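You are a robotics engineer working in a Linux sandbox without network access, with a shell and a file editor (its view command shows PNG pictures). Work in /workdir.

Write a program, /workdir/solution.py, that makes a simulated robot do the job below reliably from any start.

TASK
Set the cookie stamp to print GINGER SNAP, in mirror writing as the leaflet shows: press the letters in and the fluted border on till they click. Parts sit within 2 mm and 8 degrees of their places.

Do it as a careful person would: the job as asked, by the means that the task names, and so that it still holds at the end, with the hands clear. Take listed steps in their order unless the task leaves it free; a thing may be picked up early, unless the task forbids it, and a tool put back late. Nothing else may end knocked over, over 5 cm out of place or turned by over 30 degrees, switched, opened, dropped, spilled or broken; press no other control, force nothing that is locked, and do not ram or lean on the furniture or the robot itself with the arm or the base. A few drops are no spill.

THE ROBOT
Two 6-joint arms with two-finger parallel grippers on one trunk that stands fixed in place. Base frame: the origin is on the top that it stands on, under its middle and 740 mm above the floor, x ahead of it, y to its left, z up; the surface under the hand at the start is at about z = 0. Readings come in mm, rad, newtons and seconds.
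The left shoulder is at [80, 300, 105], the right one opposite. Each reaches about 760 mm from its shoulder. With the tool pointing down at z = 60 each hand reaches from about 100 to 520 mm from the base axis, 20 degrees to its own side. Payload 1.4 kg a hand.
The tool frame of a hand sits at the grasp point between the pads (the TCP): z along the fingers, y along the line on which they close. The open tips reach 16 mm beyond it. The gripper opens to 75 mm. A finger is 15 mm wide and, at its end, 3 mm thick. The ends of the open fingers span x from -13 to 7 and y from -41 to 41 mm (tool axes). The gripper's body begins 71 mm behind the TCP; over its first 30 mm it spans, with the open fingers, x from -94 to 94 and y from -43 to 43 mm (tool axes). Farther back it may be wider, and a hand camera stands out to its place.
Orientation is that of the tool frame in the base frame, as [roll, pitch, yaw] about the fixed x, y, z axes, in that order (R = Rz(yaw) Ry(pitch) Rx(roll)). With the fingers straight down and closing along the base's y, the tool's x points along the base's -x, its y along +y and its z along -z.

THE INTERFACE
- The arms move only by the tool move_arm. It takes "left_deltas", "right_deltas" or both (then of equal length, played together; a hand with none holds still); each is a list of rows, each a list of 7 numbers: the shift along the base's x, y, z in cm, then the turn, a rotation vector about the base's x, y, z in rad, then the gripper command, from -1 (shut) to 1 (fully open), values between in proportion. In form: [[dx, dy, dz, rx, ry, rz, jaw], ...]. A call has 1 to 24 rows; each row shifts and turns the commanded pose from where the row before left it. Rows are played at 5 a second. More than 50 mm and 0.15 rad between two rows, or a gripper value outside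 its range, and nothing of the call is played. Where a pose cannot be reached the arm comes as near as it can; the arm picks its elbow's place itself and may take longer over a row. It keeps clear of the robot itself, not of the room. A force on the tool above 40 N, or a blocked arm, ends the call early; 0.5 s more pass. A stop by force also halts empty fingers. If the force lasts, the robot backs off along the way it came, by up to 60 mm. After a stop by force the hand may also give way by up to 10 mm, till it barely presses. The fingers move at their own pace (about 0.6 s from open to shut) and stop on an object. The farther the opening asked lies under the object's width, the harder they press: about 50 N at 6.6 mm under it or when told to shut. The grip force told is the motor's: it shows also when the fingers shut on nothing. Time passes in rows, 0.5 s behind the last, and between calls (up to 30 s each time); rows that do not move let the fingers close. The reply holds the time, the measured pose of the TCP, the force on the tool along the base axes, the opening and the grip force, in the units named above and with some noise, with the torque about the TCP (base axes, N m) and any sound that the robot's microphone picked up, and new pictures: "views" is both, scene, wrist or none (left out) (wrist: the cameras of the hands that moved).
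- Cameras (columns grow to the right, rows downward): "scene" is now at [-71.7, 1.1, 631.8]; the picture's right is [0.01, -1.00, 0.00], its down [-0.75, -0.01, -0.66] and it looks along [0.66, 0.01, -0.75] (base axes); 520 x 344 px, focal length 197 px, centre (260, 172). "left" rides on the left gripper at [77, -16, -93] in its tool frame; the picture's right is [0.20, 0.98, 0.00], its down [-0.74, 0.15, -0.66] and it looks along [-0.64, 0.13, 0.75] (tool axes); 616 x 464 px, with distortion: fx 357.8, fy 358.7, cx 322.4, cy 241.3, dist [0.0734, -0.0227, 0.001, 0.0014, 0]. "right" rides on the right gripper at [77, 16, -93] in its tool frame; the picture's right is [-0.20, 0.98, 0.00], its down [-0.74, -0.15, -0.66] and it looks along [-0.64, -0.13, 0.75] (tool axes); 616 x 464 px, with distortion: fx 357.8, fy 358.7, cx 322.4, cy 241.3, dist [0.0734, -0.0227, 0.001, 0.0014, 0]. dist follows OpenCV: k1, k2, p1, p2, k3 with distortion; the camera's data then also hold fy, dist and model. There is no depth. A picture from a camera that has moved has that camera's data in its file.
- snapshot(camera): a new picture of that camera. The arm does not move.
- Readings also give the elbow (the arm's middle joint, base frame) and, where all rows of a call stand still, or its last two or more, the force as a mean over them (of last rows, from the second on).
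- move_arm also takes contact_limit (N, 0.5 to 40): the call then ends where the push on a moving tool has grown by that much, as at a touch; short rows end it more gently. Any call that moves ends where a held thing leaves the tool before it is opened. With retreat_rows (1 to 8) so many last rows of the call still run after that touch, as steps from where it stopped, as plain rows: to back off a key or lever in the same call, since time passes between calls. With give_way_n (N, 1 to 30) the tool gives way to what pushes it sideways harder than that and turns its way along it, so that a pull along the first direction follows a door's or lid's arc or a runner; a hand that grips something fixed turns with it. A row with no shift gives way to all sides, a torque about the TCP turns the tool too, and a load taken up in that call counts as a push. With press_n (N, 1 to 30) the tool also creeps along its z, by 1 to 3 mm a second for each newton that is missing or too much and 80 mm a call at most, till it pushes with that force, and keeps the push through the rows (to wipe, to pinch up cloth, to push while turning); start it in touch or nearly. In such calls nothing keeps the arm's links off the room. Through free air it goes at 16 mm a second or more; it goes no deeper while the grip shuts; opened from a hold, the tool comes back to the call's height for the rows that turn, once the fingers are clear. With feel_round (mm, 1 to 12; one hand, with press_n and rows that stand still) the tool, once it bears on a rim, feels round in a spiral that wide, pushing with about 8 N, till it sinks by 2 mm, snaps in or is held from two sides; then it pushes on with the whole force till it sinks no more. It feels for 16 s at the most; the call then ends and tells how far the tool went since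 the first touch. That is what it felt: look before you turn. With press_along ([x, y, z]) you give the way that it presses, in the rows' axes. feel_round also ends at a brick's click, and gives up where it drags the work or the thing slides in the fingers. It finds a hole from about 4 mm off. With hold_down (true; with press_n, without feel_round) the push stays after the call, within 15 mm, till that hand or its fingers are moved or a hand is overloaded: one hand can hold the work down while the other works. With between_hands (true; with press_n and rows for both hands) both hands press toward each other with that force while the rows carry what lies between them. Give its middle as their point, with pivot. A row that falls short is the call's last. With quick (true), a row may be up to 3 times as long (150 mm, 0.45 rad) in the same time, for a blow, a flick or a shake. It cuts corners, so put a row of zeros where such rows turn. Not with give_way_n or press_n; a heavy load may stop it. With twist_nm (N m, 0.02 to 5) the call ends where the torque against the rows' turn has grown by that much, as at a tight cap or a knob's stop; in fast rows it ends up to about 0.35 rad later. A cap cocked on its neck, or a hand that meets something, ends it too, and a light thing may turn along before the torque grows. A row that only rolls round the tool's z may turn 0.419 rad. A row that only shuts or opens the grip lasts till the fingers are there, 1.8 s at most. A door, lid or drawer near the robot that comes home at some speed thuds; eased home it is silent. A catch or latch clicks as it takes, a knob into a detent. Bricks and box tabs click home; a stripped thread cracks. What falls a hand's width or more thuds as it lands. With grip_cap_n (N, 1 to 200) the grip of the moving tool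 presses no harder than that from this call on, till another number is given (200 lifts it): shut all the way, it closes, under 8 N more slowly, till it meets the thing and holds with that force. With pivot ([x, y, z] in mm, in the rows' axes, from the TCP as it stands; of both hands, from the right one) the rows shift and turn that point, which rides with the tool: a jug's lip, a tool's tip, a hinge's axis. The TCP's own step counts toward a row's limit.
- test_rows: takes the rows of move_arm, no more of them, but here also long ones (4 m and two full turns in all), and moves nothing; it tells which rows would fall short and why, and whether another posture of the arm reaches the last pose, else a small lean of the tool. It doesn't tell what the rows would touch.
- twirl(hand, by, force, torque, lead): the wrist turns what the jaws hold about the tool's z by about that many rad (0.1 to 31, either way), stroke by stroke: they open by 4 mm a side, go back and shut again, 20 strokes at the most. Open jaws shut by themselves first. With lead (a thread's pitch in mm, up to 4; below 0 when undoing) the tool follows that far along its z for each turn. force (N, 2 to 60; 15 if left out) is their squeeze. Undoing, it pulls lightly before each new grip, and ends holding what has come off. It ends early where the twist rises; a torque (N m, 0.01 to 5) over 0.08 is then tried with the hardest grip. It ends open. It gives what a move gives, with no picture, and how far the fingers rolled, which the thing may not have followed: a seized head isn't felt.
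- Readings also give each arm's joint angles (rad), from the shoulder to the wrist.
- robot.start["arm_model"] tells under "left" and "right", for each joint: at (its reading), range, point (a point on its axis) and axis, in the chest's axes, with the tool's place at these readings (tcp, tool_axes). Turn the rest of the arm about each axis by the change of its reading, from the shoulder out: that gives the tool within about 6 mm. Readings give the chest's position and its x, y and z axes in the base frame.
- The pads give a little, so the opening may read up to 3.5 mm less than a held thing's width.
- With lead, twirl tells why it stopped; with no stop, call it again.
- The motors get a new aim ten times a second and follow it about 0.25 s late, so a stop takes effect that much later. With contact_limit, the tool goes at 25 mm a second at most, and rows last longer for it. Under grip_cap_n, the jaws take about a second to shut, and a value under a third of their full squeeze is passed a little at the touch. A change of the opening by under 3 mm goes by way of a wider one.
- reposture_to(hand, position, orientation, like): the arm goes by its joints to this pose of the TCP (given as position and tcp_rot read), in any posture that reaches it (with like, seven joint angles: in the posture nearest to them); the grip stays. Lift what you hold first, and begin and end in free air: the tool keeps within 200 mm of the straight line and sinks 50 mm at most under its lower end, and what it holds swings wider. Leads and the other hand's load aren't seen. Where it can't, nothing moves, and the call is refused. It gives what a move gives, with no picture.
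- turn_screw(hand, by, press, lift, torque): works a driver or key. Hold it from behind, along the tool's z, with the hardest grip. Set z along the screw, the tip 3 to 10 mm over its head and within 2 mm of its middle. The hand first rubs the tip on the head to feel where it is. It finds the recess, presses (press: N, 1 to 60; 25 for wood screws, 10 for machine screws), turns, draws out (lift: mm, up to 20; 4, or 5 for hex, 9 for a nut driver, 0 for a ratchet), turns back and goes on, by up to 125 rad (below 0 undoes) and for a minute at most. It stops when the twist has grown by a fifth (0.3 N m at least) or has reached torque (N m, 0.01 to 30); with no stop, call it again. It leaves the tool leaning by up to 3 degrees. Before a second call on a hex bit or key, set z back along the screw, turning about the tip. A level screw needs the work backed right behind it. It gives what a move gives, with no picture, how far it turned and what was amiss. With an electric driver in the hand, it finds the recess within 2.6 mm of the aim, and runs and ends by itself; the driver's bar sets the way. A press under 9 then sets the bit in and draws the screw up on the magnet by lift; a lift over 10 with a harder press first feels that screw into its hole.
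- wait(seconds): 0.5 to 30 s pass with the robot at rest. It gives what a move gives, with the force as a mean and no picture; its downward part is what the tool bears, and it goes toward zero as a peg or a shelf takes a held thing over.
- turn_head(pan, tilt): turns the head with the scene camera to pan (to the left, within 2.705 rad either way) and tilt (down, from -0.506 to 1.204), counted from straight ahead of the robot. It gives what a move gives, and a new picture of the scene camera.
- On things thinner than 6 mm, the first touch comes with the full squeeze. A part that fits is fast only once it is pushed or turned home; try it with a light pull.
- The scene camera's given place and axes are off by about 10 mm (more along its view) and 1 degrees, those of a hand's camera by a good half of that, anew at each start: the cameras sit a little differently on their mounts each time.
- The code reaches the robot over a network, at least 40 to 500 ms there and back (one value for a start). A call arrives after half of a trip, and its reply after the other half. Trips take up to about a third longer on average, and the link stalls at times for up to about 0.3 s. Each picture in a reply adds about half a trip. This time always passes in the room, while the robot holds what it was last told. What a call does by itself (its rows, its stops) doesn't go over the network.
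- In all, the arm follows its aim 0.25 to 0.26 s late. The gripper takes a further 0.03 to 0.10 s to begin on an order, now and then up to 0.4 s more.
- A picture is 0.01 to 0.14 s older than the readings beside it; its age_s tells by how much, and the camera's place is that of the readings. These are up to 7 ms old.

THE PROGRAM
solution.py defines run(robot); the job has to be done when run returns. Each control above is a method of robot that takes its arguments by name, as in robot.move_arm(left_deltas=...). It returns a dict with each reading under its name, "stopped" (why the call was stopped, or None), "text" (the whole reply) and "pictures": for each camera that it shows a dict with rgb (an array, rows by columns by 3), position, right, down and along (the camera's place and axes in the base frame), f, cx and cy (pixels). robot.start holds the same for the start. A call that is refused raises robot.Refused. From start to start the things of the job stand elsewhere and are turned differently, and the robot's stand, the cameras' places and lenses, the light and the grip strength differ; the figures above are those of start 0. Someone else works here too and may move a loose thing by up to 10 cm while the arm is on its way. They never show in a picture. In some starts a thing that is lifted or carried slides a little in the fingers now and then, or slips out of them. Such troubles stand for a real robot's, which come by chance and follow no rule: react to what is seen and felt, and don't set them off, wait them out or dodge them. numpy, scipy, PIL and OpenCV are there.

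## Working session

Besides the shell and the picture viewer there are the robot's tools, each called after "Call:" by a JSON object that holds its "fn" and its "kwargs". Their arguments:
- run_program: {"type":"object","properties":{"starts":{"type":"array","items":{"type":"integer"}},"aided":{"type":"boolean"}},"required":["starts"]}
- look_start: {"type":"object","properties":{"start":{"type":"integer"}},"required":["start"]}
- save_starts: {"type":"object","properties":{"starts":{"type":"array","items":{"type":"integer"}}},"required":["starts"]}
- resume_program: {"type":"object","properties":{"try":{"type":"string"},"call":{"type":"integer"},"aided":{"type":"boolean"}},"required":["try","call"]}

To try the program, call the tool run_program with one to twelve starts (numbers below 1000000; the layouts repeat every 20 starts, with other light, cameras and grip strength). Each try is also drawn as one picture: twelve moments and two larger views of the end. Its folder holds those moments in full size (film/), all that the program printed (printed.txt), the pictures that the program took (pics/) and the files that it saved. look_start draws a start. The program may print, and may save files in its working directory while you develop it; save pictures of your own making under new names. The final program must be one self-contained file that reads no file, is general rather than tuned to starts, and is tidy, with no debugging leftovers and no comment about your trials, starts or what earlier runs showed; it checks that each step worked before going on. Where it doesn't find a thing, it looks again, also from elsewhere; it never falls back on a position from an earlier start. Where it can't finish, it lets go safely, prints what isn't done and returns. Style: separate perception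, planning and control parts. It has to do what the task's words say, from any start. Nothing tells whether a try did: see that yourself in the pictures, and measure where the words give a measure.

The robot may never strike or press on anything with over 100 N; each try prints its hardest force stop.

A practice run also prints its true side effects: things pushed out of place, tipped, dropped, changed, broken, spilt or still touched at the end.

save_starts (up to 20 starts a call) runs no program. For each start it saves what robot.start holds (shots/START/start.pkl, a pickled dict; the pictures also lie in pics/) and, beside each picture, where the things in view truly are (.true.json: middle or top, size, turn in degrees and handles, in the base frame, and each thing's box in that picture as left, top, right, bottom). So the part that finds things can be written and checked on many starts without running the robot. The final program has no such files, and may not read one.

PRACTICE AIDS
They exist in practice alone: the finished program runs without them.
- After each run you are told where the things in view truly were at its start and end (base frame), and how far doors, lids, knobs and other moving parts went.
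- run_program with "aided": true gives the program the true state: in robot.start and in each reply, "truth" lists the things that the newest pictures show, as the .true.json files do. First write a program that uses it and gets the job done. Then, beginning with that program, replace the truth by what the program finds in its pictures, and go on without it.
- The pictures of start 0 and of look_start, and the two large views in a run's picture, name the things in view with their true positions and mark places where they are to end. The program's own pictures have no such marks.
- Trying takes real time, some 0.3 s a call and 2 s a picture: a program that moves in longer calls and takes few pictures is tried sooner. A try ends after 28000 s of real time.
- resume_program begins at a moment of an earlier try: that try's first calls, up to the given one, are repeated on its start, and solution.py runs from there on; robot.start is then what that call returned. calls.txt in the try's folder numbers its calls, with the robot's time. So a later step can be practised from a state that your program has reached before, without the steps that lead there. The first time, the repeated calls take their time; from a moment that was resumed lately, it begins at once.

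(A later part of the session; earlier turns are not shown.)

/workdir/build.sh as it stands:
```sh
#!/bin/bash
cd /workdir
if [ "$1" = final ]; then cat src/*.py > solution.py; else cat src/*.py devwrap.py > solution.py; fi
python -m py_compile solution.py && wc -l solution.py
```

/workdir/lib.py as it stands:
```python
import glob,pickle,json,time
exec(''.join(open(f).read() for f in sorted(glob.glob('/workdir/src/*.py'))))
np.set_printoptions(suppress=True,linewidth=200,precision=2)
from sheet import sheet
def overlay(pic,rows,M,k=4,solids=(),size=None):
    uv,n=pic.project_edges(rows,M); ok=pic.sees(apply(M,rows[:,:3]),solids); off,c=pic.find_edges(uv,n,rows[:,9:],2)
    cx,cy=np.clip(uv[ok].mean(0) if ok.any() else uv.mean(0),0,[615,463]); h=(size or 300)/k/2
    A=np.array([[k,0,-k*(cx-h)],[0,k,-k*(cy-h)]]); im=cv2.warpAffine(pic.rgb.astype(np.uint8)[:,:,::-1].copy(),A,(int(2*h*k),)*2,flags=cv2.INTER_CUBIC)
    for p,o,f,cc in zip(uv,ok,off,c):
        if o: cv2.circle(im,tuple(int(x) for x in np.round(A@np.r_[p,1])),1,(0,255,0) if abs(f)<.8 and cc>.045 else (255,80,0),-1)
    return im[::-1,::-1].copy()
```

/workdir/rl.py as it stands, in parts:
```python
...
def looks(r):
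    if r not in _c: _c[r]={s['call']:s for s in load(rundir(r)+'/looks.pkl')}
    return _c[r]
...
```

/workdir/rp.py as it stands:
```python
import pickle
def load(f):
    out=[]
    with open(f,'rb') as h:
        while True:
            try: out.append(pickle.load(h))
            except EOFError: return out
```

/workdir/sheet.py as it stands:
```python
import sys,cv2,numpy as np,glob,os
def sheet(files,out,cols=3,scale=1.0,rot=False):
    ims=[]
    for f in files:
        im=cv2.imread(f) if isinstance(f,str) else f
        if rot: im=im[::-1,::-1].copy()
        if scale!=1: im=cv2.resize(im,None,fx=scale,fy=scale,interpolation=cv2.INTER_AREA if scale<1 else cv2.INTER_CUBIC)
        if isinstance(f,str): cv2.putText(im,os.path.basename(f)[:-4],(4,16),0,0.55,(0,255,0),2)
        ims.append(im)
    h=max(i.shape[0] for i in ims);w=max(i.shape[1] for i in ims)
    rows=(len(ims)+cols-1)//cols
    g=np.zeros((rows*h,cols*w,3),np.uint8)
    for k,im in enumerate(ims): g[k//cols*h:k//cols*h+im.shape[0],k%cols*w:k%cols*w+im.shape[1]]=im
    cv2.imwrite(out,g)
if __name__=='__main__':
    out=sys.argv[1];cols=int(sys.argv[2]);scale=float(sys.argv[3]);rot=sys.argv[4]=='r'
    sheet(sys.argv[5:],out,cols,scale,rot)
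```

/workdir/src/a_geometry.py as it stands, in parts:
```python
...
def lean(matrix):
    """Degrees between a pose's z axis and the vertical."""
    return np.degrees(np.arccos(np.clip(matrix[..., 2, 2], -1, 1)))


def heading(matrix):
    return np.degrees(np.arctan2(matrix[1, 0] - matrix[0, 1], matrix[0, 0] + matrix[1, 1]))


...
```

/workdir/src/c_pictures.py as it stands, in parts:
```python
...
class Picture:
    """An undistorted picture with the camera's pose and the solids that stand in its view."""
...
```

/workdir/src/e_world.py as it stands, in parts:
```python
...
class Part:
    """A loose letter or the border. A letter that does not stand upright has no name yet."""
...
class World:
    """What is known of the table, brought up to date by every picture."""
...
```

```bash
cd /workdir; ./build.sh; df -h /workdir /tmp | tail -2; ls runs | tail -8; cat rl.py lg.sh bt.py
```

```text
2076 solution.py
/dev/vda        252G  1.8G   80G   3% /
/dev/vda        252G  1.8G   80G   3% /
013_start1
014_start0
015_start1
015_start12
015_start15
015_start16
015_start3
015_start8
from lib import *
from rp import load
from PIL import Image
import os,sys
_c={}
def rundir(r): return r if '/' in r else sorted(glob.glob(f'/workdir/runs/{r}*'),key=len)[0]
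def looks(r):
    if r not in _c: _c[r]={s['call']:s for s in load(rundir(r)+'/looks.pkl')}
    return _c[r]
def files(r):
    if (r,'f') not in _c:
        calls=[int(l.split()[0]) for l in open(rundir(r)+'/calls.txt') if 'snapshot' in l]
        fs=sorted((f for f in glob.glob(rundir(r)+'/pics/*.png') if 'scene' not in f and '/000_' not in f),key=lambda f:int(os.path.basename(f).split('_')[0]))
        mine=[x[2]['_call'] for x in load(rundir(r)+'/replies.pkl')[1:] if x[0]=='snapshot']
        _c[r,'f']=dict(zip(mine[::-1],fs[::-1]))
    return _c[r,'f']
def data(r,call,side=None):
    f=files(r)[call]; d=json.load(open(f[:-3]+'json')); d['rgb']=np.array(Image.open(f).convert('RGB')); return d
def state(r,call):
    s=looks(r)[call]; p=Picture(data(r,call,s['side']),s['camera'],s['solids'])
    W=World(s['leaflet'],s['stamp'],s.get('sides',(700,700))); W.framed=s.get('framed',False); W.filled=set(s['filled']); W.parts=[Part(*x) for x in s['parts']]; W.leaflet_doubt=0
    return p,W,(Part(*s['held']) if s['held'] else None),s
def P(m): return '(%.1f,%.1f,%.1f h%.0f l%.0f)' % (*m[:3, 3], heading(m), lean(m))
def raw(r,calls,cols=3,scale=1,out='tmp/a.png'):
    ims=[]
    for c in calls:
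        im=np.ascontiguousarray(data(r,c)['rgb'][::-1,::-1,::-1]); im=cv2.resize(im,None,fx=scale,fy=scale,interpolation=cv2.INTER_AREA); cv2.putText(im,str(c),(5,20),0,.7,(0,255,0),2); ims.append(im)
    tile(ims,cols,out)
def tile(ims,cols=3,out='tmp/a.png'):
    ims=list(ims)
    while len(ims)%cols: ims.append(ims[0]*0)
    cv2.imwrite('/workdir/'+out,np.vstack([np.hstack(ims[i:i+cols]) for i in range(0,len(ims),cols)]))
if __name__=='__main__':
    raw(sys.argv[1],list(map(int,sys.argv[2:])),3 if len(sys.argv)>6 else 2,.75 if len(sys.argv)>6 else 1)
#!/bin/bash
# lg.sh run start from to [width]
awk -v a=$3 -v b=$4 '$1>=a && $1<=b' /workdir/runs/$1_start$2/log.txt | grep -v "find_tipped  -> None\|<- go_to_view\|choose_pick" | sed 's/  */ /g; s/the commanded pose.*measured one//' | cut -c1-${5:-200}
from rl import *
def show(r,a,b):
    L=looks(r); R={x[2]['_call']:x for x in load(rundir(r)+'/replies.pkl')[1:]}
    st=None
    for c,s in L.items():
        t=[t for t in s['truth'] if 'stamp block' in t['name']]; st=t[0] if t else st
        if a<=c<=b and s['held']:
            bo=[t for t in s['truth'] if 'fluted' in t['name']]
            if not bo: continue
            bo=bo[0]; d=np.array(bo['centre'])-st['centre']; loc=inv(s['stamp']@BORDER_SEAT)@s['held'][1]
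            if d[2]<45: print(c,'true',d[:2],'h %.1f'%(d[2]-19),'yaw %.1f'%((bo['yaw']-st['yaw']+90)%180-90),'size',bo.get('size'),'| est',apply(loc,[0,0,14])-[0,0,14],np.degrees(untwist(loc@spin(Z,180*(loc[0,0]<0)))[3:]), 'PUSH' if 'press_n' in R.get(c+1,[0,{}])[1] else '')
if __name__=='__main__':
    print([t for t in list(looks('015_start15').values())[-1]['truth'] if 'fluted' in t['name']])
    show('015_start15',600,700); show('015_start15',830,845); print(); show('015_start1',450,530); print(); show('015_start3',880,910); print(); show('015_start8',840,870)
```

Call:
{"fn": "run_program", "kwargs": {"starts": [3,12,15,16,5,17], "aided": true}}

```text
start 3: the program ran to its end; ended at 934 s after 523 calls; force stops 0; side effects: none; picture: runs/016_start3/film.png
truly, at the start (base frame, mm): cookie stamp block middle [425.0, 51.0, 17.0], turned -91.0 degrees; letter g block middle [499.0, 214.0, 8.0], turned -86.0 degrees; letter i block middle [322.0, -226.0, 17.0], turned -83.0 degrees; letter n block middle [423.0, 438.0, 17.0], turned 42.0 degrees; letter g block middle [264.0, -232.0, 17.0], turned 142.0 degrees; letter e block middle [408.0, 385.0, 17.0], turned 71.0 degrees; letter r block middle [543.0, -142.0, 13.0], turned 11.0 degrees; letter s block middle [216.0, 185.0, 13.0], turned 12.0 degrees; letter n block middle [422.0, -335.0, 17.0], turned 90.0 degrees; letter a block middle [477.0, 454.0, 17.0], turned 37.0 degrees; letter p block middle [391.0, 203.0, 13.0], turned -73.0 degrees; fluted border middle [401.0, -241.0, 18.0], turned -82.0 degrees; letter pan middle [360.0, 362.0, 6.0], turned -89.0 degrees; border pan middle [337.0, -251.0, 6.0], turned -86.0 degrees; cookie stamp leaflet middle [654.0, 165.0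, 133.0], turned -94.0 degrees
truly, at the end (base frame, mm): cookie stamp block middle [425.0, 51.0, 17.0], turned -91.0 degrees; letter g block middle [444.0, 60.0, 37.0], turned -91.0 degrees; letter i block middle [443.0, 20.0, 37.0], turned -92.0 degrees; letter n block middle [444.0, 40.0, 37.0], turned -91.0 degrees; letter g block middle [443.0, 0.0, 37.0], turned -92.0 degrees; letter e block middle [444.0, 80.0, 37.0], turned -91.0 degrees; letter r block middle [445.0, 100.0, 37.0], turned -91.0 degrees; letter s block middle [405.0, 21.0, 37.0], turned -91.0 degrees; letter n block middle [406.0, 41.0, 37.0], turned -91.0 degrees; letter a block middle [406.0, 61.0, 37.0], turned -90.0 degrees; letter p block middle [406.0, 81.0, 37.0], turned -91.0 degrees; fluted border middle [425.0, 51.0, 36.0], turned 89.0 degrees; letter pan middle [360.0, 362.0, 6.0], turned -89.0 degrees; border pan middle [337.0, -251.0, 6.0], turned -86.0 degrees
The stamp is set to GINGER SNAP.
clicks 11 troubles 11 calls 523 clock 933.6 cpu 173

start 12: the program ran to its end; ended at 927 s after 548 calls; force stops 0; side effects: none; picture: runs/016_start12/film.png
truly, at the start (base frame, mm): cookie stamp block middle [376.0, -94.0, 17.0], turned -90.0 degrees; letter g block middle [376.0, 256.0, 17.0], turned -46.0 degrees; letter i block middle [170.0, -253.0, 13.0], turned 155.0 degrees; letter n block middle [484.0, 17.0, 13.0], turned 31.0 degrees; letter e block middle [495.0, 80.0, 13.0], turned -153.0 degrees; letter r block middle [488.0, -234.0, 13.0], turned -117.0 degrees; letter s block middle [280.0, 3.0, 13.0], turned 18.0 degrees; letter n block middle [426.0, -222.0, 13.0], turned -116.0 degrees; letter a block middle [375.0, 208.0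, 17.0], turned -113.0 degrees; letter p block middle [463.0, -27.0, 13.0], turned 22.0 degrees; fluted border middle [393.0, -453.0, 18.0], turned -92.0 degrees; letter pan middle [315.0, 185.0, 6.0], turned -90.0 degrees; border pan middle [328.0, -451.0, 6.0], turned -96.0 degrees; cookie stamp leaflet middle [621.0, -114.0, 133.0], turned -90.0 degrees
truly, at the end (base frame, mm): cookie stamp block middle [376.0, -94.0, 17.0], turned -90.0 degrees; letter g block middle [395.0, -145.0, 37.0], turned -91.0 degrees; letter i block middle [395.0, -125.0, 37.0], turned 89.0 degrees; letter n block middle [357.0, -104.0, 37.0], turned 90.0 degrees; letter g block middle [396.0, -85.0, 37.0], turned -91.0 degrees; letter e block middle [396.0, -65.0, 37.0], turned -91.0 degrees; letter r block middle [396.0, -45.0, 37.0], turned -90.0 degrees; letter s block middle [357.0, -124.0, 37.0], turned 90.0 degrees; letter n block middle [395.0, -105.0, 37.0], turned -90.0 degrees; letter a block middle [358.0, -84.0, 37.0], turned -90.0 degrees; letter p block middle [358.0, -64.0, 37.0], turned -90.0 degrees; fluted border middle [376.0, -94.0, 36.0], turned -90.0 degrees; border pan middle [328.0, -451.0, 6.0], turned -96.0 degrees; letter pan middle [315.0, 185.0, 6.0], turned -90.0 degrees
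truly, parts that move: second window handle turns from 0 (shut) to 90 (open) degrees: 0 at the start, 0 to 0 on the way, 0 at the end
The stamp is set to GINGER SNAP.
clicks 11 troubles 14 calls 548 clock 926.9 cpu 256

start 15: the program ran to its end; ended at 769 s after 467 calls; force stops 0; side effects: none; picture: runs/016_start15/film.png
truly, at the start (base frame, mm): cookie stamp block middle [395.0, 40.0, 17.0], turned -90.0 degrees; letter g block middle [482.0, 156.0, 13.0], turned -45.0 degrees; letter i block middle [555.0, -129.0, 14.0], turned 116.0 degrees; letter n block middle [395.0, 243.0, 17.0], turned -106.0 degrees; letter g block middle [322.0, -252.0, 17.0], turned 157.0 degrees; letter e block middle [379.0, 171.0, 13.0], turned 124.0 degrees; letter r block middle [470.0, -153.0, 17.0], turned -174.0 degrees; letter s block middle [444.0, 446.0, 17.0], turned 78.0 degrees; letter n block middle [391.0, -357.0, 17.0], turned 124.0 degrees; letter a block middle [453.0, 318.0, 17.0], turned 63.0 degrees; letter p block middle [475.0, 265.0, 17.0], turned 154.0 degrees; fluted border middle [442.0, -254.0, 18.0], turned -85.0 degrees; border pan middle [377.0, -260.0, 6.0], turned -89.0 degrees; letter pan middle [357.0, 342.0, 6.0], turned -90.0 degrees; cookie stamp leaflet middle [664.0, 28.0, 133.0], turned -90.0 degrees
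truly, at the end (base frame, mm): cookie stamp block middle [395.0, 40.0, 17.0], turned -90.0 degrees; letter g block middle [414.0, 50.0, 37.0], turned -90.0 degrees; letter i block middle [414.0, 10.0, 37.0], turned -90.0 degrees; letter n block middle [414.0, 30.0, 37.0], turned -89.0 degrees; letter g block middle [414.0, -10.0, 37.0], turned -90.0 degrees; letter e block middle [414.0, 70.0, 37.0], turned -90.0 degrees; letter r block middle [414.0, 90.0, 37.0], turned -90.0 degrees; letter s block middle [376.0, 10.0, 37.0], turned -89.0 degrees; letter n block middle [376.0, 30.0, 37.0], turned -90.0 degrees; letter a block middle [376.0, 50.0, 37.0], turned -90.0 degrees; letter p block middle [376.0, 70.0, 37.0], turned -90.0 degrees; fluted border middle [395.0, 40.0, 36.0], turned -90.0 degrees; letter pan middle [357.0, 342.0, 6.0], turned -90.0 degrees; border pan middle [377.0, -260.0, 6.0], turned -89.0 degrees
The stamp is set to GINGER SNAP.
clicks 11 troubles 6 calls 467 clock 769.5 cpu 197

start 16: the simulator could not run this start; take another

start 5: the program ran to its end; ended at 929 s after 506 calls; force stops 0; side effects: none; picture: runs/016_start5/film.png
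truly, at the start (base frame, mm): cookie stamp block middle [345.0, -110.0, 17.0], turned -90.0 degrees; letter g block middle [298.0, 6.0, 13.0], turned -14.0 degrees; letter i block middle [382.0, -247.0, 13.0], turned 25.0 degrees; letter n block middle [429.0, 295.0, 17.0], turned 11.0 degrees; letter e block middle [197.0, -27.0, 13.0], turned 114.0 degrees; letter r block middle [221.0, -335.0, 17.0], turned -162.0 degrees; letter s block middle [457.0, -117.0, 13.0], turned 126.0 degrees; letter n block middle [156.0, -496.0, 17.0], turned 49.0 degrees; letter a block middle [489.0, 144.0, 13.0], turned 89.0 degrees; letter p block middle [408.0, 200.0, 17.0], turned 179.0 degrees; fluted border middle [337.0, -411.0, 18.0], turned 83.0 degrees; letter pan middle [305.0, 219.0, 6.0], turned -94.0 degrees; border pan middle [290.0, -426.0, 6.0], turned -100.0 degrees; cookie stamp leaflet middle [596.0, -130.0, 133.0], turned -90.0 degrees
truly, at the end (base frame, mm): cookie stamp block middle [345.0, -110.0, 17.0], turned -90.0 degrees; letter g block middle [364.0, -160.0, 37.0], turned -90.0 degrees; letter i block middle [364.0, -140.0, 37.0], turned 90.0 degrees; letter n block middle [364.0, -120.0, 37.0], turned -90.0 degrees; letter g block middle [364.0, -100.0, 37.0], turned -90.0 degrees; letter e block middle [364.0, -80.0, 37.0], turned -90.0 degrees; letter r block middle [364.0, -60.0, 37.0], turned -90.0 degrees; letter s block middle [326.0, -140.0, 37.0], turned -90.0 degrees; letter n block middle [326.0, -120.0, 37.0], turned 89.0 degrees; letter a block middle [326.0, -100.0, 37.0], turned -91.0 degrees; letter p block middle [326.0, -80.0, 37.0], turned -90.0 degrees; fluted border middle [345.0, -110.0, 36.0], turned 90.0 degrees;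 border pan middle [290.0, -426.0, 6.0], turned -100.0 degrees; letter pan middle [305.0, 219.0, 6.0], turned -94.0 degrees
The stamp is set to GINGER SNAP.
clicks 11 troubles 10 calls 506 clock 928.9 cpu 226

start 17: the program ran to its end; ended at 649 s after 352 calls; force stops 0; side effects: none; picture: runs/016_start17/film.png
truly, at the start (base frame, mm): cookie stamp block middle [395.0, 40.0, 17.0], turned -90.0 degrees; letter g block middle [445.0, 326.0, 17.0], turned 90.0 degrees; letter i block middle [105.0, -173.0, 13.0], turned -94.0 degrees; letter n block middle [216.0, 162.0, 13.0], turned -52.0 degrees; letter g block middle [451.0, -82.0, 13.0], turned -21.0 degrees; letter e block middle [489.0, 363.0, 17.0], turned -105.0 degrees; letter r block middle [240.0, -177.0, 17.0], turned 4.0 degrees; letter s block middle [433.0, 150.0, 13.0], turned 168.0 degrees; letter n block middle [330.0, -242.0, 17.0], turned -100.0 degrees; letter a block middle [504.0, 116.0, 13.0], turned -64.0 degrees; letter p block middle [506.0, 49.0, 13.0], turned -145.0 degrees; fluted border middle [435.0, -255.0, 18.0], turned -87.0 degrees; border pan middle [370.0, -259.0, 6.0], turned -91.0 degrees; letter pan middle [356.0, 360.0, 6.0], turned -88.0 degrees; cookie stamp leaflet middle [653.0, -10.0, 133.0], turned -94.0 degrees
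truly, at the end (base frame, mm): cookie stamp block middle [395.0, 40.0, 17.0], turned -90.0 degrees; letter g block middle [414.0, -10.0, 37.0], turned -90.0 degrees; letter i block middle [414.0, 10.0, 37.0], turned -90.0 degrees; letter n block middle [414.0, 30.0, 37.0], turned -90.0 degrees; letter g block middle [414.0, 50.0, 37.0], turned -89.0 degrees; letter e block middle [414.0, 70.0, 37.0], turned -90.0 degrees; letter r block middle [414.0, 90.0, 37.0], turned -89.0 degrees; letter s block middle [376.0, 10.0, 37.0], turned 90.0 degrees; letter n block middle [376.0, 30.0, 37.0], turned -90.0 degrees; letter a block middle [376.0, 50.0, 37.0], turned -89.0 degrees; letter p block middle [376.0, 70.0, 37.0], turned -90.0 degrees; fluted border middle [395.0, 40.0, 36.0], turned -90.0 degrees; letter pan middle [356.0, 360.0, 6.0], turned -88.0 degrees; border pan middle [370.0, -259.0, 6.0], turned -91.0 degrees
The stamp is set to GINGER SNAP.
clicks 11 troubles 2 calls 352 clock 648.5 cpu 193
```

```bash
cd /workdir; ls runs/016_start16 2>/dev/null | head; free -m | head -2; for s in 3 12 15 5 17; do echo "== $s"; grep -E "TROUBLE|forget|unseat| press " runs/016_start$s/log.txt | sed 's/  */ /g' | cut -c1-110; done; tail -5 runs/016_start16/log.txt 2>/dev/null | cut -c1-200
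```

```text
log.txt
looks.pkl
pics
printed.txt
replies.pkl
solution.py
               total        used        free      shared  buff/cache   available
Mem:            3984         320        3623          13         266        3663
== 3
 104 204 press 1 12
 107 214 TROUBLE the stamp or the part has moved
 122 232 press 0 12
 149 278 TROUBLE the stamp is not where it was
 268 468 TROUBLE it lies otherwise than thought
 295 512 TROUBLE the stamp or the part has moved
 371 648 TROUBLE the stamp or the part has moved
 433 756 TROUBLE it does not go in
 446 787 TROUBLE it does not go in
 459 819 TROUBLE it does not go in
 472 839 TROUBLE it does not go in
 484 868 TROUBLE it does not go in
 508 910 TROUBLE the stamp is not where it was
== 12
 77 157 press 0 12
 80 168 TROUBLE the stamp or the part has moved
 98 193 forget I(178.1,-252.7,1.8 h155 l0) -> None
 98 193 TROUBLE it is not where it was
 169 299 forget N(437.7,-231.0,0.1 h68 l1) -> None
 221 408 forget E(501.0,79.6,-0.4 h-156 l1) -> None
 221 408 TROUBLE it is not where it was
 263 465 forget R(501.5,-242.5,1.2 h-117 l1) -> None
 263 465 TROUBLE it is not where it was
 296 515 forget S(289.4,4.7,0.2 h22 l1) -> None
 296 515 TROUBLE it is not where it was
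 327 563 forget N(468.6,25.0,-1.4 h32 l0) -> None
 327 563 TROUBLE it is not where it was
 374 638 forget A(361.2,217.2,3.5 h-119 l2) -> None
 384 660 forget A(189.5,-0.1,2.2 h150 l0) -> None
 384 660 TROUBLE it is not where it was
 404 683 forget N(494.6,15.3,-3.2 h29 l1) -> None
 416 709 forget P(447.0,-20.5,0.4 h23 l0) -> None
 416 709 TROUBLE it is not where it was
 420 719 forget P(474.1,-26.3,0.4 h22 l1) -> None
 420 719 TROUBLE it is not where it was
 424 729 forget P(449.0,-19.7,0.5 h22 l0) -> None
 424 729 TROUBLE it is not where it was
 428 740 forget P(474.3,-25.9,0.1 h23 l1) -> None
 428 740 TROUBLE it is not where it was
 457 790 forget P(208.7,-2.3,2.1 h-149 l0) -> None
 457 790 TROUBLE it is not where it was
 473 808 TROUBLE the stamp or the part has moved
 506 868 TROUBLE the stamp is not where it was
== 15
 77 155 forget ?(428.7,-313.6,8.4 h-172 l38) -> None
 77 155 TROUBLE it is not where it was
 85 183 forget ?(495.1,-317.6,20.2 h149 l123) -> None
 85 183 TROUBLE it is not where it was
 89 199 forget ?(561.0,-135.0,8.3 h110 l40) -> None
 89 199 TROUBLE it is not where it was
 91 202 TROUBLE it lies otherwise than thought
 93 204 forget ?(553.1,-135.4,11.4 h113 l57) -> None
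 93 204 TROUBLE it is not where it was
 118 244 TROUBLE it lies otherwise than thought
 179 340 forget A(410.3,249.7,1.1 h-115 l0) -> None
 319 562 press 7 12
 335 586 press 6 12
 348 600 press 7 20
 362 613 press 2 12
== 5
 51 118 forget G(287.2,5.1,-0.1 h-13 l0) -> None
 51 118 TROUBLE it is not where it was
 120 231 forget I(392.9,-246.6,-0.7 h23 l1) -> None
 120 231 TROUBLE the stamp is not where it was
 141 272 forget G(192.2,-406.1,0.7 h-146 l1) -> None
 141 272 TROUBLE it is not where it was
 169 324 forget E(205.8,-25.6,-1.1 h113 l0) -> None
 169 324 TROUBLE it is not where it was
 172 335 forget E(186.9,-26.8,-0.4 h113 l0) -> None
 172 335 TROUBLE it is not where it was
 229 422 forget R(211.3,-332.9,3.7 h-163 l1) -> None
 248 458 forget S(445.9,-118.2,0.8 h126 l0) -> None
 248 458 TROUBLE it is not where it was
 277 503 press 6 12
 361 669 forget A(500.4,145.3,1.4 h88 l0) -> None
 364 680 forget A(249.4,-1.8,-0.5 h-58 l3) -> None
 364 680 TROUBLE it is not where it was
 377 700 TROUBLE the stamp is not where it was
 398 739 forget P(417.5,202.2,4.0 h179 l0) -> None
 398 739 TROUBLE it is not where it was
 420 777 forget P(189.9,-3.5,1.5 h149 l0) -> None
 420 777 TROUBLE it is not where it was
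== 17
 208 385 TROUBLE it lies otherwise than thought
 234 430 forget ?(395.8,-203.7,9.1 h89 l52) -> None
 234 430 TROUBLE it is not where it was
 565  1614    find_tipped  -> None
 565  1614    find_tipped  -> None
 565  1614    find_tipped  -> None
 565  1614    SEE#565 nostamp bo(433,-472|0.0) | known b  7.0s
 565  1614    go_to_view 0.00 None
```

View /workdir/runs/016_start12/film.png

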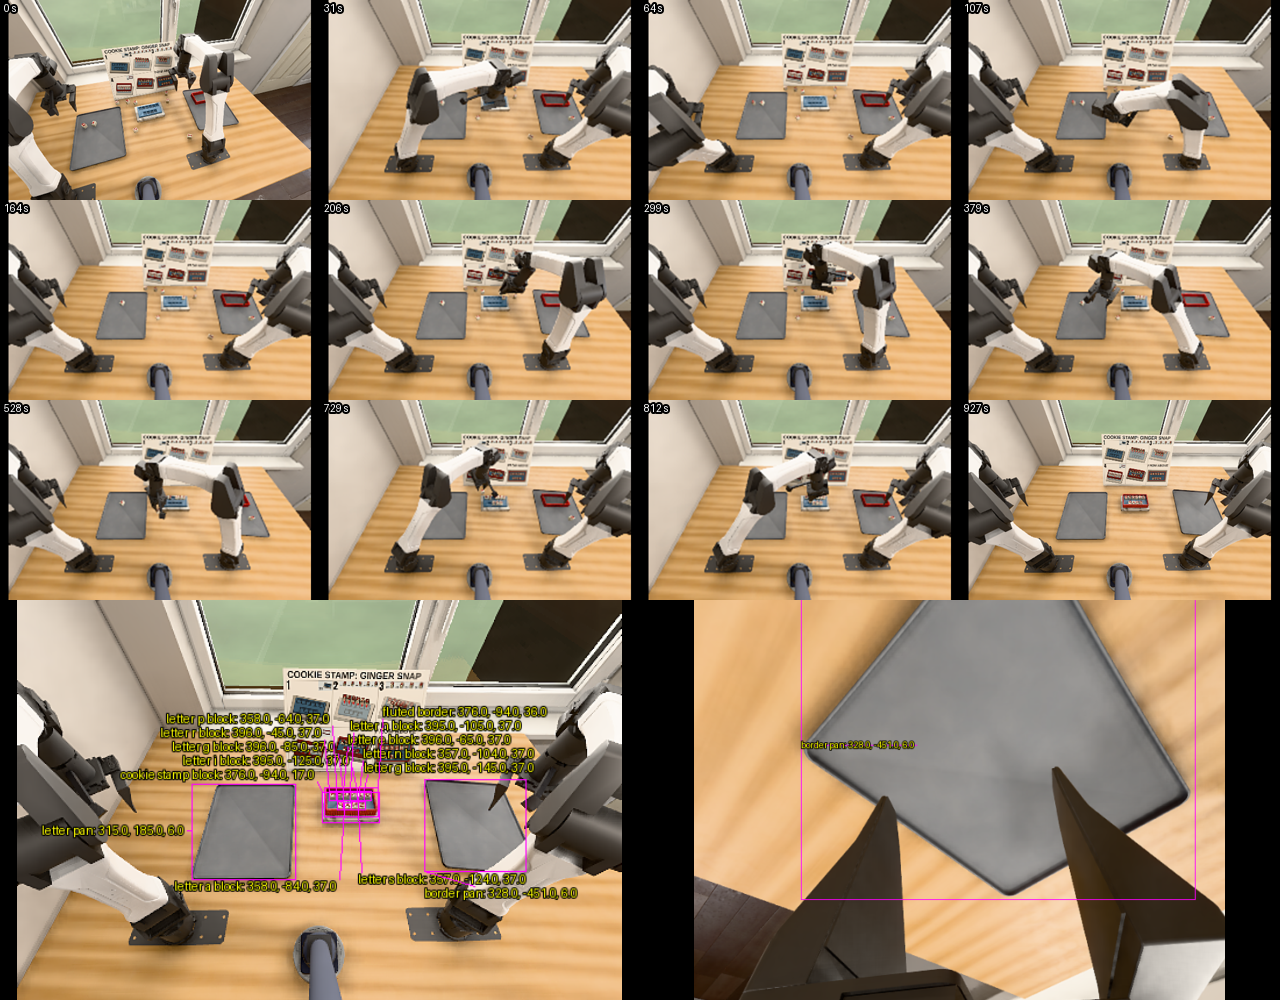

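```bash
cd /workdir; for s in 3 12 15 5 17 16; do echo "== $s"; grep -E "calibrate +->" runs/016_start$s/log.txt | sed 's/  */ /g' | cut -c1-150; done; echo; grep -E "TROUBLE|forget|unseat| press |install|\*\*" runs/016_start16/log.txt | grep -v "\[\] \|<- install" | sed 's/  */ /g' | cut -c1-130 | head -90
```

```text
== 3
 22 41 calibrate -> [(420.3,45.8,34.0 h-1 l0) [1. 1.9 1. 1. 3.2 2.3 1.5]]
 55 114 calibrate -> [(409.8,51.8,34.0 h-1 l0) [1.1 2.3 2.4 1.4 1.5 1.1 2. ]]
== 12
 20 40 calibrate -> [(386.2,-96.0,34.0 h-1 l0) [2.1 3.3 1.3 2.6 2.1 2.1 1.4]]
 50 110 calibrate -> [(362.1,-88.5,34.0 h0 l0) [2.7 2.1 4. 2.2 4.7 2.2 1.9]]
== 15
 22 41 calibrate -> [(397.8,36.8,34.0 h0 l0) [1.9 1.4 1.3 4.3 2. 1.2 2.1]]
 51 104 calibrate -> [(407.1,38.1,34.0 h-0 l0) [1.2 1.6 1.5 2.2 1.3 1.1 0.5]]
== 5
 19 41 calibrate -> [(333.6,-111.3,34.0 h-0 l0) [1.3 1.5 1.7 0.9 1.4 0.5 1.2]]
 49 108 calibrate -> [(356.0,-110.1,34.0 h-0 l0) [0.7 1.9 1.9 2.5 1.4 0.8 2. ]]
== 17
 19 40 calibrate -> [(403.2,34.1,34.0 h-1 l0) [2.3 2.5 2.4 0.8 1.4 2. 1.4]]
 48 110 calibrate -> [(391.6,37.4,34.0 h-1 l0) [1.9 2.1 1.3 1.8 1.4 0.7 2.5]]
== 16
 27 52 calibrate -> [(393.2,-160.3,34.0 h0 l0) [2.1 1.6 1.6 1.2 1.5 1.9 1.4]]
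 58 131 calibrate -> [(395.2,-157.4,34.0 h0 l0) [1. 2.1 1. 1.6 2.7 1.1 2.2]]

 70 172 install G (19.0,-50.0,-10.0 h-90 l0) 0
 80 190 TROUBLE the stamp or the part has moved
 84 200 ** move_arm ['the force on the tool changed by as much as was asked; the c'] ([135.0, 1.9, 31.4], [-1.3, -1.0, -0.3], 18.6
 87 204 forget G(128.1,2.0,19.0 h0 l77) -> None
 90 212 forget ?(520.5,170.7,11.3 h93 l73) -> None
 90 212 forget ?(520.5,170.7,11.3 h93 l73) -> None
 90 212 TROUBLE it is not where it was
 131 286 ** move_arm ['it sank and bears again, or is held from two sides; the comm', 'snap'] ([414.7, -211.4, 55.0], [0.3, 1.2, 1
 134 289 install I (19.0,-30.0,-10.0 h-90 l0) 1
 152 331 ** move_arm ['it sank and bears again, or is held from two sides; the comm', 'snap'] ([414.0, -186.4, 53.8], [-0.9, -0.9,
 155 334 install N (19.0,-10.0,-10.0 h-90 l0) 2
 174 369 ** move_arm ['it sank and bears again, or is held from two sides; the comm', 'snap'] ([415.0, -172.0, 52.6], [-1.1, 0.8, 
 177 372 install G (19.0,10.0,-10.0 h-90 l0) 3
 185 404 forget ?(450.6,-532.8,7.2 h80 l40) -> None
 185 404 TROUBLE it is not where it was
 227 591 forget ?(453.4,-531.2,8.2 h-99 l40) -> None
 227 591 TROUBLE it is not where it was
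 229 598 forget ?(467.8,-466.7,8.7 h95 l41) -> None
 229 598 TROUBLE it is not where it was
 233 616 forget ?(458.4,-417.5,7.2 h-179 l44) -> None
 233 616 TROUBLE it is not where it was
 235 623 forget ?(470.6,-536.9,8.5 h111 l42) -> None
 235 623 TROUBLE it is not where it was
 237 628 forget ?(469.2,-518.5,7.9 h4 l42) -> None
 237 628 TROUBLE it is not where it was
 241 640 forget ?(458.2,-417.9,7.1 h-180 l38) -> None
 241 640 TROUBLE it is not where it was
 245 660 forget ?(468.8,-498.0,8.7 h95 l41) -> None
 245 660 TROUBLE it is not where it was
 263 744 forget ?(469.1,-517.2,8.6 h95 l42) -> None
 263 744 TROUBLE it is not where it was
 267 760 forget ?(470.5,-534.8,7.2 h-5 l45) -> None
 267 760 TROUBLE it is not where it was
 283 822 forget ?(469.5,-409.2,21.9 h-130 l116) -> None
 283 822 TROUBLE it is not where it was
 327 1013 forget ?(465.0,-404.3,8.5 h175 l41) -> None
 327 1013 TROUBLE it is not where it was
 341 1071 forget ?(458.3,-416.7,7.2 h-179 l40) -> None
 341 1071 TROUBLE it is not where it was
 369 1200 forget ?(469.0,-502.7,7.4 h16 l42) -> None
 369 1200 TROUBLE it is not where it was
 385 1271 forget ?(470.5,-520.6,7.3 h-3 l44) -> None
 385 1271 TROUBLE it is not where it was
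 389 1283 forget ?(414.3,-528.6,7.0 h1 l49) -> None
 389 1283 TROUBLE it is not where it was
 389 1283 install E (19.0,30.0,-10.0 h-90 l0) 4
 410 1329 ** move_arm ['it sank and bears again, or is held from two sides; the comm', 'snap'] ([414.1, -124.2, 55.1], [-0.2, -0.5
 413 1332 install R (19.0,50.0,-10.0 h-90 l0) 5
 434 1367 ** move_arm ['it sank and bears again, or is held from two sides; the comm', 'snap'] ([415.1, -110.1, 54.1], [0.4, 0.4, 
 437 1370 install S (-19.0,-30.0,-10.0 h-90 l0) 6
 444 1381 forget A(469.2,250.3,6.8 h-38 l1) -> None
 458 1410 ** move_arm ['it sank and bears again, or is held from two sides; the comm', 'snap'] ([376.6, -193.5, 51.2], [-0.7, 1.1,
 461 1413 install N (-19.0,-10.0,-10.0 h-90 l0) 7
 481 1455 ** move_arm ['it sank and bears again, or is held from two sides; the comm', 'snap'] ([372.3, -165.3, 57.1], [2.8, -3.3,
 484 1458 install A (-19.0,10.0,-10.0 h-90 l0) 8
 513 1507 ** move_arm ['it sank and bears again, or is held from two sides; the comm', 'snap'] ([372.2, -147.1, 59.1], [2.6, -1.0,
 516 1510 install P (-19.0,30.0,-10.0 h-90 l0) 9
 537 1555 ** move_arm ['it sank and bears again, or is held from two sides; the comm'] ([376.1, -127.2, 52.6], [-0.8, -0.6, 3.1], 
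 539 1558 ** move_arm ['snap'] ([375.4, -127.2, 51.2], [-0.6, -3.5, 15.7], 18.7) 10
 540 1560 ** move_arm ['pop'] ([376.8, -127.2, 52.9], [-0.1, -0.3, 0.0], 34.0) 
 542 1562 press 9 12
 545 1570 forget ?(400.4,-137.6,45.1 h88 l84) -> None
 553 1580 ** move_arm ['snap'] ([375.8, -125.9, 65.2], [-0.7, 2.4, 15.8], 0.0) 12
 557 1584 install G (19.0,10.0,-10.0 h-90 l0) 3
```

```bash
cd /workdir; mkdir -p keep; cp -r runs/016_* keep/; ./lg.sh 016 16 56 131 190 | grep -v "settle\|lower\|find_tipped\|<- " | head -70; python - <<'E'
from rl import *
L=looks('016_start16')
seen={}
for c,s in L.items():
    for t in s['truth']:
        if 'letter g' in t['name']:
            k=tuple(np.round(np.array(t['centre'])/3))
            if k not in seen and t['centre'][2]<40: seen[k]=c; print(c,t['centre'],t.get('size'),t['yaw'])
E
```

```text
 56 128 go_to_view 
 58 131 calibrate -> [(395.2,-157.4,34.0 h0 l0) [1. 2.1 1. 1.6 2.7 1.1 2.2]]
 58 131 SEE#44 st(395.2,-157.5,33.4 h-0 l0) E(390,58|1.5) | known bPESNA? 1.4s
 58 131 SEE#46 st(394.7,-158.4,35.7 h0 l0) | known bPESNA? 0.5s
 58 131 SEE#48 st(396.0,-157.6,34.1 h0 l0) | known bPESNA? 0.6s
 58 131 SEE#51 st(395.3,-155.9,34.0 h0 l0) | known bPESNA? 1.1s
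 58 131 SEE#53 st(395.3,-157.2,33.9 h0 l1) P(244,-117|1.5) R(220,-242|1.0) | known bPESNA?R 1.5s
 58 131 SEE#56 st(394.6,-157.0,33.9 h0 l0) R(219,-243|1.5) | known bPESNA?R 0.7s
 58 131 SEE#58 st(395.6,-158.2,33.8 h0 l1) | known bPESNA?R 0.7s
 58 131 go_to_view 8 [right]
 60 142 SEE#60 nostamp bo(428,-471|0.0) G(235,-513|1.0) I(348,-571|1.0) | known bPESNA?RGI 1.9s
 60 142 go_to_view 8 [right]
 62 147 SEE#62 nostamp bo(434,-471|0.0) | known bPESNA?RGI 4.4s
 62 147 go_to_view 8 [right]
 64 154 SEE#64 nostamp bo(434,-472|0.0) I(351,-572|1.5) | known bPESNA?RGI 3.9s
 64 154 go_to_view 8 [right]
 66 160 SEE#66 nostamp bo(433,-473|0.0) I(350,-573|1.5) | known bPESNA?RGI 3.2s
 66 160 go_to_view 8 [right]
 68 166 SEE#68 nostamp bo(433,-471|0.0) | known bPESNA?RGI 2.7s
 68 166 go_to_view 8 [right]
 70 172 SEE#70 nostamp bo(458,-479|0.0)!!32 G(237,-516|1.0) N(161,-537|0.8) | known bPESNA?RGIN 0.8s
 70 172 install G (19.0,-50.0,-10.0 h-90 l0) 0
 70 172 pick_up Pick 1.8 right G(237.4,-516.5,2.8 h-50 l1) (237.0,-515.7,18.2 tilt5)
 72 176 SEE#72 nostamp G(236,-513|1.5) N(161,-534|1.5) | known bPESNA?RGIN 0.9s
 75 180 SEE#75 nostamp G(235,-514|1.5) N(161,-535|1.5) | known bPESNA?RGIN 0.9s
 78 185 SEE#78 nostamp N(161,-535|1.5) | known bPESNA?RIN | held G(233.1,-511.7,57.2 h-50 l1) True grip[ 0.7 -0. -28.7 -0.9 -6.5 0.9] 2.3s
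 78 185 choose_put -> Put -1.2 False (19.0,-50.0,-10.0 h-90 l0)
 78 185 insert (19.0,-50.0,-10.0 h-90 l0) 0
 78 185 line_up [33 28] [23 19 15]
 80 190 SEE#80 st(395.8,-158.5,33.4 h-0 l0) R(222,-242|1.5) | known bPESNA?RIN | held G(413.4,-208.6,83.7 h-89 l36) True grip[ 8.7 1.5 -7.9 0.7 -42.7 0.8] 0.9s
 80 190 TROUBLE the stamp or the part has moved
 80 190 choose_put -> Put 23.7 (130.0,0.0,7.8 h0 l76) False
 80 190 put_down (130.0,0.0,7.8 h0 l76)
 82 196 SEE#82 nostamp | known bPESNA?RIN | held G(132.1,-3.2,63.2 h1 l75) False grip[ 8.7 1.5 -7.9 0.7 -42.7 0.8] 0.5s
 84 200 ** move_arm ['the force on the tool changed by as much as was asked; the c'] ([135.0, 1.9, 31.4], [-1.3, -1.0, -0.3], 18.6) 
 84 200 let_go 
 87 204 SEE#87 nostamp | known bPESNA?RING 0.7s
 87 204 forget G(128.1,2.0,19.0 h0 l77) -> None
 87 204 pick_up Pick 19.3 left ?(520.5,170.7,11.3 h93 l73) (531.6,172.0,15.7 tilt17)
 90 212 forget ?(520.5,170.7,11.3 h93 l73) -> None
 90 212 SEE#90 nostamp | known bPESNARIN 0.5s
 90 212 forget ?(520.5,170.7,11.3 h93 l73) -> None
 90 212 TROUBLE it is not where it was
 90 212 go_to_view 0.00 None
 92 216 SEE#92 nostamp A(464,244|1.5) | known bPESNARIN 0.6s
 92 216 go_to_view 0.00 None
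 94 220 SEE#94 nostamp P(240,-118|1.5) ?(125,2|0.0) | known bPESNARIN? 1.0s
 94 220 pick_up Pick 16.1 left ?(113.1,2.0,10.4 h-1 l91) (125.7,2.3,11.0 tilt37)
 96 224 SEE#96 nostamp P(240,-118|1.5) ?(127,3|0.0) | known bPESNARIN? 0.8s
 99 228 SEE#99 nostamp ?(126,3|0.0) | known bPESNARIN? 0.5s
 102 233 SEE#102 nostamp P(239,-118|1.5) | known bPESNARIN | held ?(113.6,4.8,63.1 h1 l89) True grip[ 12.3 0.2 -21.4 0. -52.6 0.7] 0.8s
 102 233 choose_put -> Put 12.9 (170.0,0.0,2.7 h-150 l20) False
 102 233 put_down (170.0,0.0,2.7 h-150 l20)
 104 239 SEE#104 nostamp | known bPESNARIN | held ?(176.3,0.8,59.4 h-148 l15) True grip[ 4.9 -0.2 -21.6 1.8 -49.1 3.2] 0.8s
 108 246 let_go 
 111 250 SEE#111 nostamp G(166,-4|0.9) | known bPESNARING 0.7s
 111 250 pick_up Pick 2.8 right G(166.2,-3.9,0.6 h-151 l1) (163.1,-5.4,16.4 tilt9)
 115 262 SEE#115 nostamp P(244,-120|1.5) G(168,-2|1.5) | known bPESNARING 0.9s
 118 266 SEE#118 nostamp P(244,-120|1.5) G(169,-2|1.5) | known bPESNARING 0.5s
 121 270 SEE#121 st(393.4,-159.4,34.2 h0 l0) P(244,-120|1.5) | known bPESNARIN | held G(167.3,-4.3,57.2 h-154 l1) True grip[ -0. -0.2 -29.1 -15.8 0.5 179.1] 0.8s
 121 270 choose_put -> Put 0.0 False (19.0,-50.0,-10.0 h-90 l0)
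 121 270 insert (19.0,-50.0,-10.0 h-90 l0) 0
 121 270 line_up [33 28] [23 19 15]
 123 274 SEE#123 st(394.7,-158.6,34.4 h0 l0) | known bPESNARIN | held G(413.6,-209.2,68.0 h-90 l0) True grip[ -0. -0.2 -29. -15. 0.9 179.1] 0.6s
 126 277 SEE#126 st(395.4,-158.9,34.1 h0 l0) | known bPESNARIN | held G(415.9,-209.1,52.4 h-89 l0) True grip[ 0.1 -0.2 -28.8 -15. 1. 179. ] 0.7s
 130 281 SEE#130 st(395.5,-159.5,34.4 h0 l0) | known bPESNARIN | held G(414.8,-209.3,38.0 h-90 l0) True grip[ 0.1 -0.2 -28.7 -15. 0.9 179.1] 0.7s
 131 286 ** move_arm ['it sank and bears again, or is held from two sides; the comm', 'snap'] ([414.7, -211.4, 55.0], [0.3, 1.2, 1.4], 18.6) 3
 131 286 hear snap [ 413.8 -211.8 40.5] -> None
 131 286 push 3 -> None
 131 286 let_go 
14 [534.0, 172.0, 8.0] [16.0, 20.0, 26.0] -176.0
14 [235.0, -513.0, 17.0] [16.0, 20.0, 26.0] -53.0
87 [132.0, 1.0, 8.0] [16.0, 20.0, 26.0] 179.0
111 [170.0, -3.0, 13.0] [16.0, 20.0, 26.0] -154.0
134 [414.0, -210.0, 37.0] [16.0, 20.0, 26.0] -90.0
```

```bash
cd /workdir; cat lib.py; cat rep.py; grep -n "?(5" runs/016_start16/log.txt | head -5 | cut -c1-200; cat > rl.py <<'E'
from lib import *
from rp import load
from PIL import Image
import os,sys
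_c={}
def rundir(r): return r if '/' in r else sorted(glob.glob(f'/workdir/keep/{r}*') or glob.glob(f'/workdir/runs/{r}*'),key=len)[0]
def looks(r):
    if r not in _c: _c[r]={s['call']:s for s in load(rundir(r)+'/looks.pkl')}
    return _c[r]
def files(r):
    if (r,'f') not in _c:
        fs=sorted((f for f in glob.glob(rundir(r)+'/pics/*.png') if 'scene' not in f and '/000_' not in f),key=lambda f:int(os.path.basename(f).split('_')[0]))
        mine=[x[2]['_call'] for x in load(rundir(r)+'/replies.pkl')[1:] if x[0]=='snapshot']
        _c[r,'f']=dict(zip(mine,fs))
    return _c[r,'f']
def data(r,call,side=None):
    f=files(r)[call]; d=json.load(open(f[:-3]+'json')); d['rgb']=np.array(Image.open(f).convert('RGB')); return d
def state(r,call):
    s=looks(r)[call]; p=Picture(data(r,call,s['side']),s['camera'],s['solids'])
    W=World(s['leaflet'],s['stamp'],s.get('sides',(700,700))); W.framed=s.get('framed',False); W.filled=set(s['filled']); W.parts=[Part(*x) for x in s['parts']]; W.leaflet_doubt=0
    return p,W,(Part(*s['held']) if s['held'] else None),s
def P(m): return '(%.1f,%.1f,%.1f h%.0f l%.0f)' % (*m[:3, 3], heading(m), lean(m))
def raw(r,calls,cols=3,scale=1,out='tmp/a.png'):
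    ims=[]
    for c in calls:
        im=np.ascontiguousarray(data(r,c)['rgb'][::-1,::-1,::-1]); im=cv2.resize(im,None,fx=scale,fy=scale,interpolation=cv2.INTER_AREA); cv2.putText(im,str(c),(5,20),0,.7,(0,255,0),2); ims.append(im)
    tile(ims,cols,out)
def tile(ims,cols=3,out='tmp/a.png'):
    ims=list(ims)
    while len(ims)%cols: ims.append(ims[0]*0)
    cv2.imwrite('/workdir/'+out,np.vstack([np.hstack(ims[i:i+cols]) for i in range(0,len(ims),cols)]))
if __name__=='__main__':
    raw(sys.argv[1],list(map(int,sys.argv[2:])),3 if len(sys.argv)>6 else 2,.75 if len(sys.argv)>6 else 1)
E
ls keep/016_start16/pics | head -12; python rl.py 016_start16 90 185 80 87
```

```text
import glob,pickle,json,time
exec(''.join(open(f).read() for f in sorted(glob.glob('/workdir/src/*.py'))))
np.set_printoptions(suppress=True,linewidth=200,precision=2)
from sheet import sheet
def overlay(pic,rows,M,k=4,solids=(),size=None):
    uv,n=pic.project_edges(rows,M); ok=pic.sees(apply(M,rows[:,:3]),solids); off,c=pic.find_edges(uv,n,rows[:,9:],2)
    cx,cy=np.clip(uv[ok].mean(0) if ok.any() else uv.mean(0),0,[615,463]); h=(size or 300)/k/2
    A=np.array([[k,0,-k*(cx-h)],[0,k,-k*(cy-h)]]); im=cv2.warpAffine(pic.rgb.astype(np.uint8)[:,:,::-1].copy(),A,(int(2*h*k),)*2,flags=cv2.INTER_CUBIC)
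    for p,o,f,cc in zip(uv,ok,off,c):
        if o: cv2.circle(im,tuple(int(x) for x in np.round(A@np.r_[p,1])),1,(0,255,0) if abs(f)<.8 and cc>.045 else (255,80,0),-1)
    return im[::-1,::-1].copy()
from rl import *
r=sys.argv[1]; a,b=int(sys.argv[2]),int(sys.argv[3]); W=None
for c in [c for c in looks(r) if a<=c<=b]:
    p,W0,held,s=state(r,c)
    if W is None: W=W0
    if set(s['filled'])-W.filled: W.filled|=set(s['filled'])
    if held: W.parts=[q for q in W.parts if norm((q.middle-held.middle)[:2])>20]
    t=time.time(); W.observe(p,held)
    print(c,'st' if W.stamp_seen is p else '--',' '.join('%s(%.0f,%.0f|%.1f)'%(q.name[:2],*q.middle[:2],q.evidence) for q in W.parts if q.seen is p),'|',''.join(q.name[0] for q in W.parts),sorted(W.filled),W.unclicked,'%.1f'%(time.time()-t))
50:  39    84  SEE#39 st(394.7,-156.2,36.1 h0 l0) E(389,56|1.5) S(391,135|1.0) N(399,238|1.5) ?(532,172|0.0) | known bPESNA?  2.3s
130:  87   204    choose_pick  -> Pick 19.3 left ?(520.5,170.7,11.3 h93 l73) (531.6,172.0,15.7 tilt17)
131:  87   204    pick_up Pick 19.3 left ?(520.5,170.7,11.3 h93 l73) (531.6,172.0,15.7 tilt17)
132:  90   212      forget ?(520.5,170.7,11.3 h93 l73) -> None
134:  90   212      forget ?(520.5,170.7,11.3 h93 l73) -> None
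000_left.json
000_left.png
000_right.json
000_right.png
000_scene.json
000_scene.png
001_scene.json
001_scene.png
002_scene.json
002_scene.png
005_scene.json
005_scene.png
```

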